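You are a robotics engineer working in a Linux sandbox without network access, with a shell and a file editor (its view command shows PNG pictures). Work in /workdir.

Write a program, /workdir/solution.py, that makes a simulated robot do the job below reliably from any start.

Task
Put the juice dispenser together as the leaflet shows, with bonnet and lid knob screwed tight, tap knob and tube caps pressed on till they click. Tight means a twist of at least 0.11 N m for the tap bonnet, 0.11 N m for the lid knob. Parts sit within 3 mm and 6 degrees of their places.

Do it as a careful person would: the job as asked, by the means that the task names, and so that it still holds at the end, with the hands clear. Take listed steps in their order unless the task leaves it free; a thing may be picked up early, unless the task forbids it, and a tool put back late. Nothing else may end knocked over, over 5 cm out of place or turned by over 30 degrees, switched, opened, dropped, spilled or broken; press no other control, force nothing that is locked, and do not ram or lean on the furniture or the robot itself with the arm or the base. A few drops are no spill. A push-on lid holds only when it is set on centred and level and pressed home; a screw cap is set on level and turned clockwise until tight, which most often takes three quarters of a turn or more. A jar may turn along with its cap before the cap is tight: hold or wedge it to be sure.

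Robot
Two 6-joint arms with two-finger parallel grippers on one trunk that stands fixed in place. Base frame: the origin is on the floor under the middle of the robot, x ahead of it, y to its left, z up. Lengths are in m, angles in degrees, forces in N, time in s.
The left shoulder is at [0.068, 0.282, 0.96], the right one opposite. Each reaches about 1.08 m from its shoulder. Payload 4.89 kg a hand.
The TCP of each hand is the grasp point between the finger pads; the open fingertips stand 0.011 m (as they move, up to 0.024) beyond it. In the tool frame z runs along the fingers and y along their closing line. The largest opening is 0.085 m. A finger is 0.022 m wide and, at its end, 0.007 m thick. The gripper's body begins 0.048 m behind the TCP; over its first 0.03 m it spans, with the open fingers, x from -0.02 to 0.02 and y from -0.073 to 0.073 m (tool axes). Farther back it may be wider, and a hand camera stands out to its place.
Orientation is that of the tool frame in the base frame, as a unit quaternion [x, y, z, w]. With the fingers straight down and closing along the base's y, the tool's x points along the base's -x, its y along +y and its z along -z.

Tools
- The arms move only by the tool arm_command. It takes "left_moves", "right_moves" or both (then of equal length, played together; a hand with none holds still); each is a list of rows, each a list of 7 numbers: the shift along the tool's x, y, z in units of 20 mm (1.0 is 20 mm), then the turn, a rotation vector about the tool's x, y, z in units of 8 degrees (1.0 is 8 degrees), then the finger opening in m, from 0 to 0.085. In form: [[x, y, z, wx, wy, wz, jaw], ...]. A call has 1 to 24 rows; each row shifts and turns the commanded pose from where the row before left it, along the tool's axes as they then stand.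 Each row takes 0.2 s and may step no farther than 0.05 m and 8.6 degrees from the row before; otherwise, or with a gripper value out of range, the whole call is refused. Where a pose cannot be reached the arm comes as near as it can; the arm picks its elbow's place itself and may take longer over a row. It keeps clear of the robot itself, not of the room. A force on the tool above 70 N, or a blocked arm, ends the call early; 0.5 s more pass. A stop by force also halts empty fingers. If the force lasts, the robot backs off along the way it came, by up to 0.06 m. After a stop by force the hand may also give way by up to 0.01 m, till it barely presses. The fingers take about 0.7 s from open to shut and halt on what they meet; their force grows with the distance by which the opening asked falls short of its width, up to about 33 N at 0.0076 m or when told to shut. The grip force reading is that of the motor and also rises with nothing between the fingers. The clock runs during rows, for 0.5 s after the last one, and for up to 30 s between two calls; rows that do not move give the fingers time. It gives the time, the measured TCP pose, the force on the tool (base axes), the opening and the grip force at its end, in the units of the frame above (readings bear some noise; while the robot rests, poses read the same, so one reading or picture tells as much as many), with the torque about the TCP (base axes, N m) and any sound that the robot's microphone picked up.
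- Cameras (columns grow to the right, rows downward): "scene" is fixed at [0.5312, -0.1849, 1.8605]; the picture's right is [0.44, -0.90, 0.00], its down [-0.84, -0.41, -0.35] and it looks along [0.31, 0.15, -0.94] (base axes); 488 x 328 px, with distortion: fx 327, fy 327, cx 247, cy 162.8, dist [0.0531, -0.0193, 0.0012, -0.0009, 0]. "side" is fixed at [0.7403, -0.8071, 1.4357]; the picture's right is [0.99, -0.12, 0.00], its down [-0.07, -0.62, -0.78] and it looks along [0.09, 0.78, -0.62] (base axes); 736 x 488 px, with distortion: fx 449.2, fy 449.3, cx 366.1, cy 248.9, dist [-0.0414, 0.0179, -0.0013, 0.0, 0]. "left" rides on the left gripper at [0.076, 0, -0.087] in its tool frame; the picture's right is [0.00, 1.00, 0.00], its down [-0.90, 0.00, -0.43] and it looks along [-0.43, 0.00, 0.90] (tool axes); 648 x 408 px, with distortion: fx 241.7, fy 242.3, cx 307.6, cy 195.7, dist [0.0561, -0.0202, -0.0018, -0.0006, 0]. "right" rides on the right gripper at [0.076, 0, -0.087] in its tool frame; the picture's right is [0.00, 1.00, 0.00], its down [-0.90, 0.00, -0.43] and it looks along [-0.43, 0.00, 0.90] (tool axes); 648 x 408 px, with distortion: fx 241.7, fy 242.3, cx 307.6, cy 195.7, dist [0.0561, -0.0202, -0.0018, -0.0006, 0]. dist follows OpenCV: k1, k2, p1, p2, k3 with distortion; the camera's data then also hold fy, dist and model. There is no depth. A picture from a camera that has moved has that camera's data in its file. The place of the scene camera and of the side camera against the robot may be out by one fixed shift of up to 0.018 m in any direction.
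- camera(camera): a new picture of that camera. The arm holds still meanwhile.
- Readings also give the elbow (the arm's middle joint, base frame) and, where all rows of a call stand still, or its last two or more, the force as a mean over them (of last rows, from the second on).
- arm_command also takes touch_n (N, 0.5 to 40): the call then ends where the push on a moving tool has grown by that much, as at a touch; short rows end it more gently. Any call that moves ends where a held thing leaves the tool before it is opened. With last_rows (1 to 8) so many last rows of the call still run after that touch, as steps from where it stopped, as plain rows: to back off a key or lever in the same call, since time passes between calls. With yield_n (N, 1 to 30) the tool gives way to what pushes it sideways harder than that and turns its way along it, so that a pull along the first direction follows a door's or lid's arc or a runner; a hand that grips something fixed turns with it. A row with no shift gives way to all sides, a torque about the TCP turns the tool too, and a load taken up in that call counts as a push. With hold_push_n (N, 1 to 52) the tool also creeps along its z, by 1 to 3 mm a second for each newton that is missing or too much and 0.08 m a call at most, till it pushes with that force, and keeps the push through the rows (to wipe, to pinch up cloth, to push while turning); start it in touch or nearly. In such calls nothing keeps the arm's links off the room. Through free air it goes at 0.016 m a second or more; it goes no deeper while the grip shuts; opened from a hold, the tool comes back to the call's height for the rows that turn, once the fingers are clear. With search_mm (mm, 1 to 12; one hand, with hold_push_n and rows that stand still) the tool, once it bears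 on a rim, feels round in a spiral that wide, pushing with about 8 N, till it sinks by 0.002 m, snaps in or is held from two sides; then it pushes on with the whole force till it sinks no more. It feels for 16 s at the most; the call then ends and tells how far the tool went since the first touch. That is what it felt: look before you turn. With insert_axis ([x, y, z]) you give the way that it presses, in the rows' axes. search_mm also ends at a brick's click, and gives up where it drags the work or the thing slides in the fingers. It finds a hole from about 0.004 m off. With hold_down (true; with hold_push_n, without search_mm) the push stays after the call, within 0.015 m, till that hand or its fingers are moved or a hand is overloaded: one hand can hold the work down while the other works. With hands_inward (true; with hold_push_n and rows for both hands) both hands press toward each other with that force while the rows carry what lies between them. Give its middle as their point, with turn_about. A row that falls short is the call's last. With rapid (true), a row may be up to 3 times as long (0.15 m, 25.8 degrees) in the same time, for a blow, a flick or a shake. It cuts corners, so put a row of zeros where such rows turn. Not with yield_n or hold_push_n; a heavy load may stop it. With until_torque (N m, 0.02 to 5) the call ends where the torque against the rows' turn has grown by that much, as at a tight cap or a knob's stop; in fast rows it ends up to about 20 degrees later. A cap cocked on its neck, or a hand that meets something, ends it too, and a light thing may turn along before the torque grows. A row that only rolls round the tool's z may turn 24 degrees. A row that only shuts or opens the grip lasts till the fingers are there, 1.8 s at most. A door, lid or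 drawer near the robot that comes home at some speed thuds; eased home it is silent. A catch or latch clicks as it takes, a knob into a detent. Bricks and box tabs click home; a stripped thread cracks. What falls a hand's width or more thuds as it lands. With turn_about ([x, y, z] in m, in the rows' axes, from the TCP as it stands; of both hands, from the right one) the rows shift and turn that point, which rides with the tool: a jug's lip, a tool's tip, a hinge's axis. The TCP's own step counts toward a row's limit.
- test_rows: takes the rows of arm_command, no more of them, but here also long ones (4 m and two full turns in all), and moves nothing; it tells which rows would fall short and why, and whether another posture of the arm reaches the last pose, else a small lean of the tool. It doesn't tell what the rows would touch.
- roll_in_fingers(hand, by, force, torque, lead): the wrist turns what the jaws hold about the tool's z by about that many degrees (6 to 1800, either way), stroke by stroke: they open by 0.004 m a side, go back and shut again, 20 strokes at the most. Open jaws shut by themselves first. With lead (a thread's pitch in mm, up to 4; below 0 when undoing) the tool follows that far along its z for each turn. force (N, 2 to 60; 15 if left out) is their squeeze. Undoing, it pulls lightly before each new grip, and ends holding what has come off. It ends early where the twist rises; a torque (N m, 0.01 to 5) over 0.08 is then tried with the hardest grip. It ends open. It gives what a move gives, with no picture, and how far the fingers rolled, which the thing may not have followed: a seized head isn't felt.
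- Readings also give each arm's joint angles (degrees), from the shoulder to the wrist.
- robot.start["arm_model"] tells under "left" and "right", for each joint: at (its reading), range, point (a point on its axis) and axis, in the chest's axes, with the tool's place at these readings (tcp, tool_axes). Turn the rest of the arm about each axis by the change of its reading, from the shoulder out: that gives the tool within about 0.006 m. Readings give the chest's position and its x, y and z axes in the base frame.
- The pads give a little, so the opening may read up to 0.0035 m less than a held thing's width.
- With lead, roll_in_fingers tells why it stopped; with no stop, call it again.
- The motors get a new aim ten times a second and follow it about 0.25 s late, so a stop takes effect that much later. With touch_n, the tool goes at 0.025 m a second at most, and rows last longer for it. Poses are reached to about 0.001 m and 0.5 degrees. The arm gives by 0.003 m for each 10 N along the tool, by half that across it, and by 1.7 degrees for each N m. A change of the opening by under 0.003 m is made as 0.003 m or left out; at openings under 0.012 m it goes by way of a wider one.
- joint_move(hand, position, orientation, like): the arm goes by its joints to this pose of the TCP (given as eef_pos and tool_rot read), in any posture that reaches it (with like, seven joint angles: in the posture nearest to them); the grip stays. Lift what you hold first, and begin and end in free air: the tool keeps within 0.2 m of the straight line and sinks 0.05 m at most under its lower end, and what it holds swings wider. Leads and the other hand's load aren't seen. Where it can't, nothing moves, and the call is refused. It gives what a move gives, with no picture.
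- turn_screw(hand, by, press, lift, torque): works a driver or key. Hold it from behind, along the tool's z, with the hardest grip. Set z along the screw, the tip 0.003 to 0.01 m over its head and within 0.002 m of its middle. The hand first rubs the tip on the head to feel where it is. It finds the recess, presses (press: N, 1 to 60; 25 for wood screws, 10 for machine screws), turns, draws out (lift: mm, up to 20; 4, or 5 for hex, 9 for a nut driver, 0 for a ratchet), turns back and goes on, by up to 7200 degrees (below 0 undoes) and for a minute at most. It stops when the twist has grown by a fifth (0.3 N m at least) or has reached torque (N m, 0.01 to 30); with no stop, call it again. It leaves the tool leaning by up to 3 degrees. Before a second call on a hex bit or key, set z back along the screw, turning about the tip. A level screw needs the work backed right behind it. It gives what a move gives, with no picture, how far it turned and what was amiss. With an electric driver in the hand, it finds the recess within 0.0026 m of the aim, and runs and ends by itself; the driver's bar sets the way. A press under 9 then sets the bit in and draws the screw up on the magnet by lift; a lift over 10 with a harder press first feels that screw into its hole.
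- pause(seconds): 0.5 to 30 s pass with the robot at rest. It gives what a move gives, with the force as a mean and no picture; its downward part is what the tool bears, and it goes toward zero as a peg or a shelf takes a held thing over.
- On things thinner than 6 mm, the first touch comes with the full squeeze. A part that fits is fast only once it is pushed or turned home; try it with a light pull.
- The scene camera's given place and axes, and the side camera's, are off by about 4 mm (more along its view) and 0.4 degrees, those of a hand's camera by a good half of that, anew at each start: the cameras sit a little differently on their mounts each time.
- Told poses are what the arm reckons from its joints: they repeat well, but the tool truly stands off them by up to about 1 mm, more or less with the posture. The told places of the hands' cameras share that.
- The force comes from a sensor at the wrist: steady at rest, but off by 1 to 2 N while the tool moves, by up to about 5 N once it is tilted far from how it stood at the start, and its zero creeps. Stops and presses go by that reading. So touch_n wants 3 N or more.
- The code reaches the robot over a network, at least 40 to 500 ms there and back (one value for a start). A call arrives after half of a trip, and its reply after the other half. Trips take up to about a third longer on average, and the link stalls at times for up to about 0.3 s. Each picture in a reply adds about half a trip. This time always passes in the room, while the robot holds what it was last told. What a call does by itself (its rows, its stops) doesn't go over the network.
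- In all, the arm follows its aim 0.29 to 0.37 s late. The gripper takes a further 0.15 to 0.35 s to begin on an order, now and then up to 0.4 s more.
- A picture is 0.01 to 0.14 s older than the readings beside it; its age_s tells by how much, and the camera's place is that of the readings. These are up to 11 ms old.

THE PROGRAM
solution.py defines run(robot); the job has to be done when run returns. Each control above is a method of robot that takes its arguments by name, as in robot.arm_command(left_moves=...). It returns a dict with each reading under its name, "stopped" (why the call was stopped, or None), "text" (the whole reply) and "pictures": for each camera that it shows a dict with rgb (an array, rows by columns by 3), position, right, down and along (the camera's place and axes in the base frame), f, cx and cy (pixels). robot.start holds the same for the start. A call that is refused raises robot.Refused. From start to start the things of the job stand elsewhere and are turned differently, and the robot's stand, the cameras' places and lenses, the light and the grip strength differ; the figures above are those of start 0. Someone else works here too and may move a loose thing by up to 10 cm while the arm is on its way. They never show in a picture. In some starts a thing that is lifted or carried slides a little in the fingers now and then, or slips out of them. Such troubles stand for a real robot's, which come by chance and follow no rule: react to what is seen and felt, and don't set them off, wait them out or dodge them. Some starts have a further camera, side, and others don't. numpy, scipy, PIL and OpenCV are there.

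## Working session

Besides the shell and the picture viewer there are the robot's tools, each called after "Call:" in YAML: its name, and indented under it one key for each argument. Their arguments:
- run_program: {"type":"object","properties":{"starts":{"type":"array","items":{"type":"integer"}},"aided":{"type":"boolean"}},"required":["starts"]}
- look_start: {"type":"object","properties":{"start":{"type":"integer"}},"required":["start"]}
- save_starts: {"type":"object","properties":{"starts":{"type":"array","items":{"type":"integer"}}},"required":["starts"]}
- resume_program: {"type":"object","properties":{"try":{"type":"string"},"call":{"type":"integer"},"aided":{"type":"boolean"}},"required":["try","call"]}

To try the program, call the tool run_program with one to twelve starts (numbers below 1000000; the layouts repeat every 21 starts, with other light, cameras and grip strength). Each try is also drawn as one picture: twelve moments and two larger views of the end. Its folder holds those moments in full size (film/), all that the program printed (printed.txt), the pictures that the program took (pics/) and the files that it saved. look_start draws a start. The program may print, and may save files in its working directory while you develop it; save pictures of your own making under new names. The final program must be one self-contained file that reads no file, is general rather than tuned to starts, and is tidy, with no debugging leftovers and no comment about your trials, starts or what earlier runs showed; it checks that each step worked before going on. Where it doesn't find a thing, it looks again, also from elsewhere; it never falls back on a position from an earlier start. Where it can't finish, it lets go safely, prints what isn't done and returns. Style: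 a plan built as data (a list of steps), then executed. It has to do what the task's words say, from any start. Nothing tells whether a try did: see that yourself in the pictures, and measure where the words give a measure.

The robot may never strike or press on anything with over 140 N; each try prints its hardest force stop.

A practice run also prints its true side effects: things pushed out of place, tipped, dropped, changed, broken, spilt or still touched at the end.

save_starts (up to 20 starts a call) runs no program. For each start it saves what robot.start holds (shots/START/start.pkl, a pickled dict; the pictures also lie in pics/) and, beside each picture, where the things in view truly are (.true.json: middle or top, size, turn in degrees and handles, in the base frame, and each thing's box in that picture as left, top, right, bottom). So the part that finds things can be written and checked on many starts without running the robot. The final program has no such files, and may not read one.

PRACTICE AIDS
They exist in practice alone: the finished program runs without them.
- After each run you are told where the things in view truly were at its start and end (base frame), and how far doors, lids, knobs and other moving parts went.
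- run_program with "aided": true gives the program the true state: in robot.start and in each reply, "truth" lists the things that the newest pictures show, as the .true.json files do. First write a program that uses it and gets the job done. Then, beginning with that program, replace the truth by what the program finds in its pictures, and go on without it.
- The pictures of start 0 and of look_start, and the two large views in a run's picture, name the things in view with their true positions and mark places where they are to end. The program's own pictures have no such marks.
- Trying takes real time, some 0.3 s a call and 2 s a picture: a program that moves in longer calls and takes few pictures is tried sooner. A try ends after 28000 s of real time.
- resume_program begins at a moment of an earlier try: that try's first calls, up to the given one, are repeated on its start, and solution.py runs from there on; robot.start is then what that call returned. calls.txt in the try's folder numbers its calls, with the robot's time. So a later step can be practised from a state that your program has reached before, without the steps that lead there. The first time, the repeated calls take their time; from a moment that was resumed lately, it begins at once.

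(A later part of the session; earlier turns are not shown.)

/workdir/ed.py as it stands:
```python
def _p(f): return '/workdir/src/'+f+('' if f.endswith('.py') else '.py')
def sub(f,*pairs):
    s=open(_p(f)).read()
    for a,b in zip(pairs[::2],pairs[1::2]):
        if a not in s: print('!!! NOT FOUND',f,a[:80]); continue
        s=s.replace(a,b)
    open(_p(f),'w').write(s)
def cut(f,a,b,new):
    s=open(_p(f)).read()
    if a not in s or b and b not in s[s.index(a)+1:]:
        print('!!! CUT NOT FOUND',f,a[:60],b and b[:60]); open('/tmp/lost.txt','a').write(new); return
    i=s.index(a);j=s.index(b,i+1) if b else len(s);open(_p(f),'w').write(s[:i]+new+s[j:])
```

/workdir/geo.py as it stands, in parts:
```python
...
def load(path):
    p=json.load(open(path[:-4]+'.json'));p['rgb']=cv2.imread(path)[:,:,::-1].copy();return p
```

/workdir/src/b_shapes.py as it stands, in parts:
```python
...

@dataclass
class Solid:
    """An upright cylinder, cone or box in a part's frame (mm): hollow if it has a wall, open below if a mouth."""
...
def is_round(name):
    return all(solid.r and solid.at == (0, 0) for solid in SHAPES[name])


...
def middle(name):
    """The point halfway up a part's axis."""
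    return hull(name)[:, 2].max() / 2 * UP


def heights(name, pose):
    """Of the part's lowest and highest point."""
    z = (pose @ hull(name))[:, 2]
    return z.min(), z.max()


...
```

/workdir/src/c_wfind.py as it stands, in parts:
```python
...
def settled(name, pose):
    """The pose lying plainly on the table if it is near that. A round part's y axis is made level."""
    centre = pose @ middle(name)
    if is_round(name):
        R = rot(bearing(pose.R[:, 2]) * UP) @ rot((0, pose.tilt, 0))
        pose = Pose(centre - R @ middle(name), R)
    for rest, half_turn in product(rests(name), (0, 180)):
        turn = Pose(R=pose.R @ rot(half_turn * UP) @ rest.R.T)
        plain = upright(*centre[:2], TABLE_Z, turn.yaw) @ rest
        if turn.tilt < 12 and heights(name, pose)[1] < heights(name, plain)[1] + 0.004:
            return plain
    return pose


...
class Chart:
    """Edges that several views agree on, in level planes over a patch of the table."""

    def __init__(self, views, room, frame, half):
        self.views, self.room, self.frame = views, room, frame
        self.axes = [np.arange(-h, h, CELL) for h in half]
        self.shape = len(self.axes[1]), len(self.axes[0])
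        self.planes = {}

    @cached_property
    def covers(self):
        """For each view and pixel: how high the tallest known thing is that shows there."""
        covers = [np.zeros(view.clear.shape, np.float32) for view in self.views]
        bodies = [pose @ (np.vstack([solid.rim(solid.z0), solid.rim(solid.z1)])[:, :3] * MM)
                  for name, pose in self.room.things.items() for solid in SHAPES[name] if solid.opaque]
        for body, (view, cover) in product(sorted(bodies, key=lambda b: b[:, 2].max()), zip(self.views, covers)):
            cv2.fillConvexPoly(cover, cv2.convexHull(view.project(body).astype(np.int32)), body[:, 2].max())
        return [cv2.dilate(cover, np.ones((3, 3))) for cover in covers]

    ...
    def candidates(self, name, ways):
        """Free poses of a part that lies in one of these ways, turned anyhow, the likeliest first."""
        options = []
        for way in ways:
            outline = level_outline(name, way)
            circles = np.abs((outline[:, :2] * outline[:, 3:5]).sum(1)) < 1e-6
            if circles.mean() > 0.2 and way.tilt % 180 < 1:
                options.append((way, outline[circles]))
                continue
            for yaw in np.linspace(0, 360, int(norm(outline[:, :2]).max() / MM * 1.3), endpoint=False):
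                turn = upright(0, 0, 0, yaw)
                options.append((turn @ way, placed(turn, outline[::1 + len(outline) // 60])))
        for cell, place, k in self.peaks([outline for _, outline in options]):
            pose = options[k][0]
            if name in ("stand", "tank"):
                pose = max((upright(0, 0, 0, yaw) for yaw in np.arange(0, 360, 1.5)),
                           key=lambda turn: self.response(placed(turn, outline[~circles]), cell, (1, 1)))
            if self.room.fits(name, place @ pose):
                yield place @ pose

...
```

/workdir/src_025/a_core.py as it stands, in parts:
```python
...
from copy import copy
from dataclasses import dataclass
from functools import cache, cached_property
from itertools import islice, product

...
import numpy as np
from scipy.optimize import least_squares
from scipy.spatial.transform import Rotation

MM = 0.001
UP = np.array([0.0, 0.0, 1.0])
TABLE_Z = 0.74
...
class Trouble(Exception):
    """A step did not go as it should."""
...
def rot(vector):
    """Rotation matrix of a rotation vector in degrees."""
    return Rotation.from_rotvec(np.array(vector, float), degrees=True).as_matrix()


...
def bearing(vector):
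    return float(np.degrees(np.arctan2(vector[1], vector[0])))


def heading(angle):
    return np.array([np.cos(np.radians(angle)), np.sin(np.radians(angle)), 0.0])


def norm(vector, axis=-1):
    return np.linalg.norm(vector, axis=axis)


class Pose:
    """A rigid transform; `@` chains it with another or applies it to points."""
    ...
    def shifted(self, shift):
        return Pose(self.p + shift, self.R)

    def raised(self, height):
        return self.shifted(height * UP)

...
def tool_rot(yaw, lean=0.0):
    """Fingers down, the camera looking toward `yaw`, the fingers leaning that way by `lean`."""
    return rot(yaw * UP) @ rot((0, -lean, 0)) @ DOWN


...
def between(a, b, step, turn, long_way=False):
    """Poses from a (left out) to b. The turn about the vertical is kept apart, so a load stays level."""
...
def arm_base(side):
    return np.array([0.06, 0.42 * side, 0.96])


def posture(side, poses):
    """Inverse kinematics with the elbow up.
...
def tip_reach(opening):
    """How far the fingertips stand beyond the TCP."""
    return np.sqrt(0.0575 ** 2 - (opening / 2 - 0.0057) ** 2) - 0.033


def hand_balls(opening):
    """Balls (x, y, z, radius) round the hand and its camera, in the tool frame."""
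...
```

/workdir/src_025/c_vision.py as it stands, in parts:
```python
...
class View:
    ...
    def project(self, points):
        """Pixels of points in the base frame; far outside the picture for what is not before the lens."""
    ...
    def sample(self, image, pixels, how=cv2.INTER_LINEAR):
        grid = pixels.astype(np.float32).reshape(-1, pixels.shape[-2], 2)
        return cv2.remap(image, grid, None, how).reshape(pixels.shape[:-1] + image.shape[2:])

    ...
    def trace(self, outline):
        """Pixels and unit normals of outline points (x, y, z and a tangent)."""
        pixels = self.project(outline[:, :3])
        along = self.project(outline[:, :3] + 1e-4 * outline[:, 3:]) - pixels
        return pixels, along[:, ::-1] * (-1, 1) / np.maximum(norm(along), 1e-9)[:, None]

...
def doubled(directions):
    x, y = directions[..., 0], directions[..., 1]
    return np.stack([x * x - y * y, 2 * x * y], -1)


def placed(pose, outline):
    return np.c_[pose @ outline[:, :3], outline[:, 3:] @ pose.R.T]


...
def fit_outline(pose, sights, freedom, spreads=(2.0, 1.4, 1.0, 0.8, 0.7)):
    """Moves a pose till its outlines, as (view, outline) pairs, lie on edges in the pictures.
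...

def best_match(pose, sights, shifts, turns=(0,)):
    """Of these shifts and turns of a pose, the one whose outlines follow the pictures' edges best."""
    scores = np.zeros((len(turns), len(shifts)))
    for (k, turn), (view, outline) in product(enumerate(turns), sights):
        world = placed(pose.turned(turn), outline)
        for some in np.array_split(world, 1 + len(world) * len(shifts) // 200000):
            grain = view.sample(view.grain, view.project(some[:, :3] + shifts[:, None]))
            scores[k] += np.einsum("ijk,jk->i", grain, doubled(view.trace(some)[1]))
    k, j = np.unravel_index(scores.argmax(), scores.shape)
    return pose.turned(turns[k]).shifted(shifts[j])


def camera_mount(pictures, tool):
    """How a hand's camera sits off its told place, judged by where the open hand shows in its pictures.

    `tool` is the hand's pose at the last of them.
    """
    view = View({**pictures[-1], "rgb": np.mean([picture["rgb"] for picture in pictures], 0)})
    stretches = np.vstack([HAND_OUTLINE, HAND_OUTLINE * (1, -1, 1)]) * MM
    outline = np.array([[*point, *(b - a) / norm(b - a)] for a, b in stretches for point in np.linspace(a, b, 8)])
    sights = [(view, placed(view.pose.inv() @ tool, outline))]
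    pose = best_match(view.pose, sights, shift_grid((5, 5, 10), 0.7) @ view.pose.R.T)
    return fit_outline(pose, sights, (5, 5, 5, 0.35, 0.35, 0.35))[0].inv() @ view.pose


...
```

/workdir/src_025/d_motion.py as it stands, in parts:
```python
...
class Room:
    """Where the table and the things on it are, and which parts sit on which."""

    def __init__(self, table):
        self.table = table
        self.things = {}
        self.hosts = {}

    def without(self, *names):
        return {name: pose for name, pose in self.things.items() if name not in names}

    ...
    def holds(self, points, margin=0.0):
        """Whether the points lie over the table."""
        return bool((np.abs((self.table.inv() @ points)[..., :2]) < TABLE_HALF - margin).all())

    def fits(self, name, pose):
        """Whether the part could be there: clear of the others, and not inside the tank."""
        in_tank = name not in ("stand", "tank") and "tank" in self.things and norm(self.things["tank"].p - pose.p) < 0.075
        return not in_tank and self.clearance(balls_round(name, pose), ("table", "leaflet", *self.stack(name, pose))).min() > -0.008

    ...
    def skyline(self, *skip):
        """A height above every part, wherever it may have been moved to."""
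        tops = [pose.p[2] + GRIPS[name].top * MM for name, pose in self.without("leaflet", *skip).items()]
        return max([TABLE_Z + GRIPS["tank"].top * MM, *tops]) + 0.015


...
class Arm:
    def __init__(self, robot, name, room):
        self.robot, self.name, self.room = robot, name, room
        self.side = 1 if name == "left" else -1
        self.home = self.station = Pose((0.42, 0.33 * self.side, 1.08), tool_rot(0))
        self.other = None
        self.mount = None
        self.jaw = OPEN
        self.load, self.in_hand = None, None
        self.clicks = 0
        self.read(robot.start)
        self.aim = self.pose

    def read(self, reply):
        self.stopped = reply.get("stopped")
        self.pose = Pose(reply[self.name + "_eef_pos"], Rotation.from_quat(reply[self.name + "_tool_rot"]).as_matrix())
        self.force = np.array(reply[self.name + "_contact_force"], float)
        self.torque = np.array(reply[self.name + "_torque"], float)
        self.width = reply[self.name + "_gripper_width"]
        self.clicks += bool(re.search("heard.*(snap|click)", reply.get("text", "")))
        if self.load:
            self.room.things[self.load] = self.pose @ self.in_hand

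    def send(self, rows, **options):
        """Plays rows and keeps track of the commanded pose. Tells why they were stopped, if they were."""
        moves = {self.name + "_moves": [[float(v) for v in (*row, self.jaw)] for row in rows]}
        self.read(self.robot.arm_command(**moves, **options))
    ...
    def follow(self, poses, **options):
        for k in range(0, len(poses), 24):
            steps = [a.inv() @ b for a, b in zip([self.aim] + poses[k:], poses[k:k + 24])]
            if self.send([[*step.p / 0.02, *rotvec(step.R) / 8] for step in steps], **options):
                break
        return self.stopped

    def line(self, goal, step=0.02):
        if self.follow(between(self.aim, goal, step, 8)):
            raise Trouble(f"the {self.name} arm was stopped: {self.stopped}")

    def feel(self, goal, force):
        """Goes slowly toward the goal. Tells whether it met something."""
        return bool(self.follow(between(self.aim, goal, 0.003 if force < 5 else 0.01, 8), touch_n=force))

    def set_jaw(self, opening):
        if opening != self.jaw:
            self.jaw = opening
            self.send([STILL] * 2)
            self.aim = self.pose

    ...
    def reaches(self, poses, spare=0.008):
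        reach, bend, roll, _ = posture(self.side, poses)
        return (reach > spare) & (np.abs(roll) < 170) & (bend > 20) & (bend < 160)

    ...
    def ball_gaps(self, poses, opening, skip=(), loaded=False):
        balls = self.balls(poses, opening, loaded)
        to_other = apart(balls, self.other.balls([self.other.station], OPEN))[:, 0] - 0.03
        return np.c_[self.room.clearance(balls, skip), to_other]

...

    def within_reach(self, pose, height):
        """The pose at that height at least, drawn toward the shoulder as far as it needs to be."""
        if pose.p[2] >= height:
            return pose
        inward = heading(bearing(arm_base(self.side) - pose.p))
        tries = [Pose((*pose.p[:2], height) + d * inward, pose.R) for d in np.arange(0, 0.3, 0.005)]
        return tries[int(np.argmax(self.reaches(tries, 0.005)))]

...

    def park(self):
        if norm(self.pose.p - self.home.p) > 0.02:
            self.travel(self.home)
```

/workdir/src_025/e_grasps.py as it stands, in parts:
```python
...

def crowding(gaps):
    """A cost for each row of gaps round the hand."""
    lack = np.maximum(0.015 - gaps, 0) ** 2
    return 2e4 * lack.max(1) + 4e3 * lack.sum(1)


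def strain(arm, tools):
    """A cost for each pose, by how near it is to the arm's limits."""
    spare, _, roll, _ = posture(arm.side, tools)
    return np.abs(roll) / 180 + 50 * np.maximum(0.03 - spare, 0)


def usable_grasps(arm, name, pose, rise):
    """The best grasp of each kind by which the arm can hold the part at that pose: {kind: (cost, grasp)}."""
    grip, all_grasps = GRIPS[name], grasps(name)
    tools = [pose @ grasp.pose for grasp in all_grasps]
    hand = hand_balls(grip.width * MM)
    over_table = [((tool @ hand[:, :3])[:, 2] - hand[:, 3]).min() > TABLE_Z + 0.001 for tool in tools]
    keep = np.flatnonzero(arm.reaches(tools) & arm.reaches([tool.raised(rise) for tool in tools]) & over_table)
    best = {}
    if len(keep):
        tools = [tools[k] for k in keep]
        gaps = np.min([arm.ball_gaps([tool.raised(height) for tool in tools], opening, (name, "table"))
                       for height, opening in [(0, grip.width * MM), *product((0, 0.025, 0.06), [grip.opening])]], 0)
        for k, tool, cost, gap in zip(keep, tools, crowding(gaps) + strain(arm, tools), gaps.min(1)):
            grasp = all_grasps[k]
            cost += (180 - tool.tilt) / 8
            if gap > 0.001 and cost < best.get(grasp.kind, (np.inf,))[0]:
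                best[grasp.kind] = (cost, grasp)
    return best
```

```bash
cd /workdir && python3 - <<'E'
from ed import *
# ---- vision
sub('c_wfind','heights(name, plain)[1] + 0.004','heights(name, plain)[1] + 0.006',
'''over a patch of the table."""

    def __init__(self, views, room, frame, half):
        self.views, self.room, self.frame = views, room, frame''','''over a patch of the table.

    What the `known` things ({name: pose}) cover is left out.
    """

    def __init__(self, views, room, frame, half, known):
        self.views, self.room, self.frame, self.known = views, room, frame, known''',
'for name, pose in self.room.things.items() for solid','for name, pose in self.known.items() for solid',
'''            if self.room.fits(name, place @ pose):''','''            if self.frame.p[2] > TABLE_Z or self.room.fits(name, place @ pose):''')
cut('c_vision','def best_match(','def camera_mount','''def turn_grid(reach, counts):
    """Rotation vectors out to `reach` (x, y, z), with so many steps each way."""
    return np.unique(list(product(*[r * np.arange(-n, n + 1) / max(n, 1) for r, n in zip(reach, counts)])), axis=0)


def best_match(pose, sights, shifts, turns=((0, 0, 0),)):
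    """Of these shifts and turns of a pose, the one whose outlines follow the pictures' edges best."""
    poses = [Pose(pose.p, rot(turn) @ pose.R) for turn in turns]
    scores = np.zeros((len(poses), len(shifts)))
    for (k, turned), (view, outline) in product(enumerate(poses), sights):
        world = placed(turned, outline)
        for some in np.array_split(world, 1 + len(world) * len(shifts) // 200000):
            grain = view.sample(view.grain, view.project(some[:, :3] + shifts[:, None]))
            scores[k] += np.einsum("ijk,jk->i", grain, doubled(view.trace(some)[1]))
    k, j = np.unravel_index(scores.argmax(), scores.shape)
    return poses[k].shifted(shifts[j])


def refit(pose, sights, freedom, shifts, turns):
    """Fits a pose from where it is or, if that is clearly better, from the best of these shifts and turns."""
    near, far = (fit_outline(guess, sights, freedom, (1.4, 1.0, 0.8, 0.7))
                 for guess in (pose, best_match(pose, sights, shifts, turns)))
    return far if far[1] > near[1] + 0.05 else near


''')
# ---- motion
sub('d_motion','''        self.hosts = {}

    def without''','''        self.hosts = {}
        self.known = False

    def without''',
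'''and which parts sit on which."""''','''which parts sit on which, and whether all that is known for sure."""''',
'tops = [pose.p[2] + GRIPS[name].top * MM for','tops = [heights(name, pose)[1] for',
'max([TABLE_Z + GRIPS["tank"].top * MM, *tops])','max([heights("tank", self.table)[1], *tops])',
'self.load, self.in_hand = None, None','self.load = self.in_hand = self.source = None',
'''            self.room.things[self.load] = self.pose @ self.in_hand
''','''            self.room.things[self.load] = self.pose @ self.in_hand
            if self.width < 0.0008 or "left the tool" in (self.stopped or ""):
                lost, self.load, self.aim = self.load, None, self.pose
                raise Trouble(f"the {lost} slipped out of the fingers")
''',
'arm was stopped: {self.stopped}")','arm met something")')
cut('d_motion','    def feel(','    def set_jaw','''    def feel(self, goal, force, step=0.005):
        """Goes slowly toward the goal. Tells whether it met something."""
        return bool(self.follow(between(self.aim, goal, step, 8), touch_n=force))

''')
cut('d_motion','    def within_reach(','    def park','''    def lowest(self, poses):
        """For each pose, the height of the lowest point of hand and load."""
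        balls = self.balls(poses, max(self.jaw, self.width), bool(self.load))
        return (balls[..., 2] - balls[..., 3]).min(1)

    def at_heights(self, poses, levels, slant=False):
        """The poses moved to those heights, straight or along the fingers, and drawn in to stay within reach."""
        poses = [pose.shifted((z - pose.p[2]) * (pose.R[:, 2] / pose.R[2, 2] if slant and z > pose.p[2] else UP))
                 for pose, z in zip(poses, levels)]
        for _ in range(6):
            lacks = 0.005 - posture(self.side, poses)[0]
            if lacks.max() < 0.001:
                break
            poses = [pose.shifted(1.1 * max(lack, 0) * heading(bearing(arm_base(self.side) - pose.p)))
                     for pose, lack in zip(poses, lacks)]
        return poses

    def rise(self, height):
        self.line(self.at_heights([self.aim], [self.aim.p[2] + height])[0], 0.01)

    def track(self, goal, bulge):
        """Poses from here to the goal along a bow that bulges sideways by that much, without the wrist wrapping."""
        for long_way in (False, True):
            poses = [self.aim] + between(self.aim, goal, 0.03 if self.load else 0.04, 8, long_way)
            if np.abs(np.diff(posture(self.side, poses)[2])).max() < 90:
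                break
        aside = bulge * heading(bearing(goal.p - self.aim.p) + 90)
        return [pose.shifted(np.sin(t) * aside) for pose, t in zip(poses, np.linspace(0, np.pi, len(poses)))]

    def way_over(self, track, margin, slant):
        """Poses that follow the track, rising once to clear all by the margin. None if they cannot.

        A load is carried no higher than need be; an empty hand stays above all parts.
        """
        start, goal = track[0], track[-1]
        own = np.array([pose.p[2] for pose in track])
        levels = own - self.lowest(track) + TABLE_Z + 0.025
        if not (self.load and self.room.known):
            levels = np.maximum(own - self.lowest(track) + self.room.skyline(self.load), own)
        levels[[0, -1]] = np.maximum(levels, own)[[0, -1]]
        blocked = np.arange(len(track))
        while len(blocked) and levels.max() < 1.4:
            blocked = blocked[self.gaps(self.at_heights([track[k] for k in blocked], levels[blocked], slant)) < margin]
            levels[blocked] += 0.015
        levels = maximum_filter1d(levels, 3)
        levels = np.minimum(np.maximum.accumulate(levels), np.maximum.accumulate(levels[::-1])[::-1])
        up, down = np.arange(own[0], levels[0], 0.04)[1:], np.arange(own[-1], levels[-1], 0.04)[:0:-1]
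        stops = [start, *self.at_heights([start] * len(up) + track + [goal] * len(down), [*up, *levels, *down], slant), goal]
        poses = [pose for a, b in zip(stops, stops[1:]) if b is goal or norm(b.p - a.p) > 0.001 or b.R is not a.R
                 for pose in between(a, b, 3 * margin, 8.3)]
        wanted = np.full(len(poses), 0.003)
        for end, gap in zip((start, goal), self.gaps([start, goal])):
            wanted = np.minimum(wanted, [gap - 0.002 + max(norm(pose.p - end.p) - 0.13, 0) for pose in poses])
        free = not len(blocked) and (posture(self.side, poses)[0] > 0).all() and (self.gaps(poses) > wanted).all()
        return poses if free else None

    def hazard(self, poses):
        """How bad it would be to lose the load on this way: high up, near the table's edge or over the tank."""
        places = np.array([pose @ self.in_hand.p for pose in poses])
        over_tank = norm((places - self.room.things["tank"].p)[:, :2]) < 0.09
        near_edge = np.array([not self.room.holds(place, 0.07) for place in places])
        return (places[:, 2] - TABLE_Z + 0.08 + 0.3 * over_tank + 0.3 * near_edge).sum()

    def route(self, goal):
        """Poses of a free way to the goal, or None."""
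        bulges = norm((goal.p - self.aim.p)[:2]) * np.array([0, 0.2, -0.2, 0.4, -0.4])
        for margin, slant in product((0.016, 0.006), (False, True)):
            ways = filter(None, (self.way_over(self.track(goal, bulge), margin, slant) for bulge in bulges))
            way = min(ways, key=self.hazard, default=None) if self.load else next(ways, None)
            if way:
                return way
        return None

    def travel(self, goal):
        """Goes to the goal by a free way, feeling its way where it ends among the parts."""
        if self.other.station is self.other.home and goal is not self.home:
            self.other.park()
        poses = self.route(goal)
        if not poses:
            raise Trouble(f"the {self.name} arm finds no free way")
        open_air = self.lowest(poses) > self.room.skyline(self.load) - 0.002
        if self.load and self.room.known:
            open_air |= np.array([norm((pose.p - goal.p)[:2]) > 0.06 for pose in poses])
        fast = np.flatnonzero([True, *open_air])[-1]
        if self.follow(poses[:fast]) or self.follow(poses[fast:], touch_n=8):
            raise Trouble(f"the {self.name} arm met something on its way")

''')
sub('a_core','from scipy.optimize import least_squares\n','from scipy.ndimage import maximum_filter1d\n')
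# ---- grasps
cut('e_grasps','@dataclass\nclass Grip','def crowding','''@dataclass(frozen=True)
class Grip:
    """How a part is held (mm, in its frame, or in that of the part on its head if `flipped`).

    The fingertips reach down to `tips`, their lower corners to `floor` when they lean. At `spots` off
    the part's axis the fingers close along the radius, or turned from it by `turn`.
    """
    width: float
    tips: float
    floor: float
    spots: tuple = ((0, 0),)
    turn: float = 0.0
    lean: int = 60
    flipped: bool = False

    @property
    def opening(self):
        return max(self.width + 16, 22) * MM


def rim_spots(radius, angles):
    return tuple(tuple(radius * heading(angle)[:2]) for angle in angles)


def end_spots(y):
    return (0, y), (0, -y)


def either_way_up(grip, **changes):
    return [grip, replace(grip, flipped=True, **changes)]


GRIPS = {
    "stand": [Grip(5.4, 114.5, 114.5, rim_spots(78.6, range(30, 331, 15)), lean=30)],
    "pan": [Grip(2.8, 8, 6, end_spots(48.6)), *either_way_up(Grip(56, 4, 2.5, end_spots(32), 90))],
    "grate": [Grip(2.4, 19, 18, end_spots(44.6)), *either_way_up(Grip(48.6, 4, 2.5, end_spots(28), 90))],
    "tank": [Grip(3.7, 103, 103, rim_spots(73.2, range(0, 360, 15)), lean=30)],
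    "plunger": [Grip(6, 38, 31)],
    "bonnet": either_way_up(Grip(40, 2.5, 2.5)),
    "tap knob": either_way_up(Grip(24.5, 8, 2.5), tips=2.5),
    "ice tube": either_way_up(Grip(40, 85, 75)),
    "infuser": either_way_up(Grip(32, 85, 75)),
    "ice cap": either_way_up(Grip(46.6, 2.5, 2.5)),
    "infuser cap": either_way_up(Grip(38.6, 2.5, 2.5)),
    "lid": [Grip(28, 14.5, 14.5)],
    "lid knob": either_way_up(Grip(33.6, 10, 2.5), tips=2.5),
}


@dataclass
class Grasp:
    """A tool pose in a part's frame. Grasps of one kind differ only by the part's symmetry."""
    grip: Grip
    lean: float
    kind: tuple
    pose: Pose


@cache
def grasps(name):
    found = []
    for number, grip in enumerate(GRIPS[name]):
        frame = Pose(2 * middle(name), rot(ON_HEAD)) if grip.flipped else Pose()
        for spot, lean in product(grip.spots, sorted(range(-grip.lean, grip.lean + 1, 10), key=abs)):
            sine, cosine = abs(np.sin(np.radians(lean))), np.cos(np.radians(lean))
            lift = max(11 * sine - (grip.tips - grip.floor), 0)
            yaws = range(0, 360, 15) if is_round(name) else bearing(spot) + grip.turn + np.array([90, -90])
            for way, yaw in enumerate(yaws):
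                R = tool_rot(yaw, lean)
                tips = (*spot, grip.tips + lift) + np.sign(lean) * lift * sine * cosine * heading(yaw)
                kind = (number, lean, way, spot)[:2 if is_round(name) else 3 if len(grip.spots) == 2 else 4]
                found.append(Grasp(grip, lean, kind, frame @ Pose(tips * MM - tip_reach(grip.width * MM) * R[:, 2], R)))
    return found


def standoff(name, pose):
    """How far above its grasp the hand looks at the part."""
    return min(np.ptp(heights(name, pose)), 0.032) + 0.023


''')
cut('e_grasps','def usable_grasps',None,'''def usable_grasps(arm, name, pose, rise):
    """The grasps by which the arm can hold the part at that pose and raise it that far, as (cost, grasp) pairs."""
    for grip in GRIPS[name]:
        hand = hand_balls(grip.width * MM)
        options = [(grasp, pose @ grasp.pose) for grasp in grasps(name) if grasp.grip is grip]
        options = [(grasp, tool) for grasp, tool in options if tool.R[2, 2] < -0.45 and abs(tool.R[2, 1]) < 0.45
                   and (hand[:, :3] @ tool.R[2] - hand[:, 3]).min() + tool.p[2] > TABLE_Z + 0.001]
        for height in (0, rise):
            options = options and list(compress(options, arm.reaches([tool.raised(height) for _, tool in options])))
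        if not options:
            continue
        tools = [tool for _, tool in options]
        gaps = np.min([arm.ball_gaps([tool.raised(height) for tool in tools], opening, (name, "table"))
                       for height, opening in [(0, grip.width * MM), *product((0, 0.025, 0.06), [grip.opening])]], 0)
        for (grasp, tool), cost, gap in zip(options, crowding(gaps) + strain(arm, tools), gaps.min(1)):
            if gap > 0.001:
                yield cost + (180 - tool.tilt) / 8 + 20 * abs(tool.R[2, 1]) + grip.turn / 30, grasp


''')
sub('a_core','import dataclass\n','import dataclass, replace\n','import islice, product','import compress, islice, product')
E
```

```text
(no output)
```

```bash
cd /workdir; ls; wc -l src/*.py src_025/*.py; cat build.sh
```

```text
__pycache__
build.sh
bundle.py
dev.py
ed.py
fd1.py
fh.py
fitdim.py
geo.py
lay.py
lib0.py
mkmed.py
mock.py
mont.py
ortho.py
pics
runs
shots
show.py
solution.py
src
src_025
src_old
start0
t1.py
t2.py
t3.py
t4.py
t5.py
t6.py
t7.py
t8.py
v
   178 src/a_core.py
   175 src/b_shapes.py
   265 src/c_vision.py
   190 src/c_wfind.py
   256 src/d_motion.py
   113 src/e_grasps.py
   239 src/f_plan.py
   382 src/g_job.py
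    19 src/x_dev.py
    46 src/y_data.py
    36 src/y_drop.py
   113 src/y_exp.py
    18 src/y_servo.py
    81 src/z_log.py
    18 src/z_run.py
   178 src_025/a_core.py
   128 src_025/b_shapes.py
   252 src_025/c_vision.py
   134 src_025/c_wfind.py
   212 src_025/d_motion.py
    99 src_025/e_grasps.py
   239 src_025/f_plan.py
   382 src_025/g_job.py
    19 src_025/x_dev.py
    46 src_025/y_data.py
    36 src_025/y_drop.py
   113 src_025/y_exp.py
    18 src_025/y_servo.py
    81 src_025/z_log.py
    18 src_025/z_run.py
  4084 total
#!/bin/bash
# usage: build.sh [extra dev files...]
cd /workdir; cat src/[a-w]_*.py > solution.py; for f in "$@"; do cat src/$f.py >> solution.py; done; python3 -m py_compile solution.py
```

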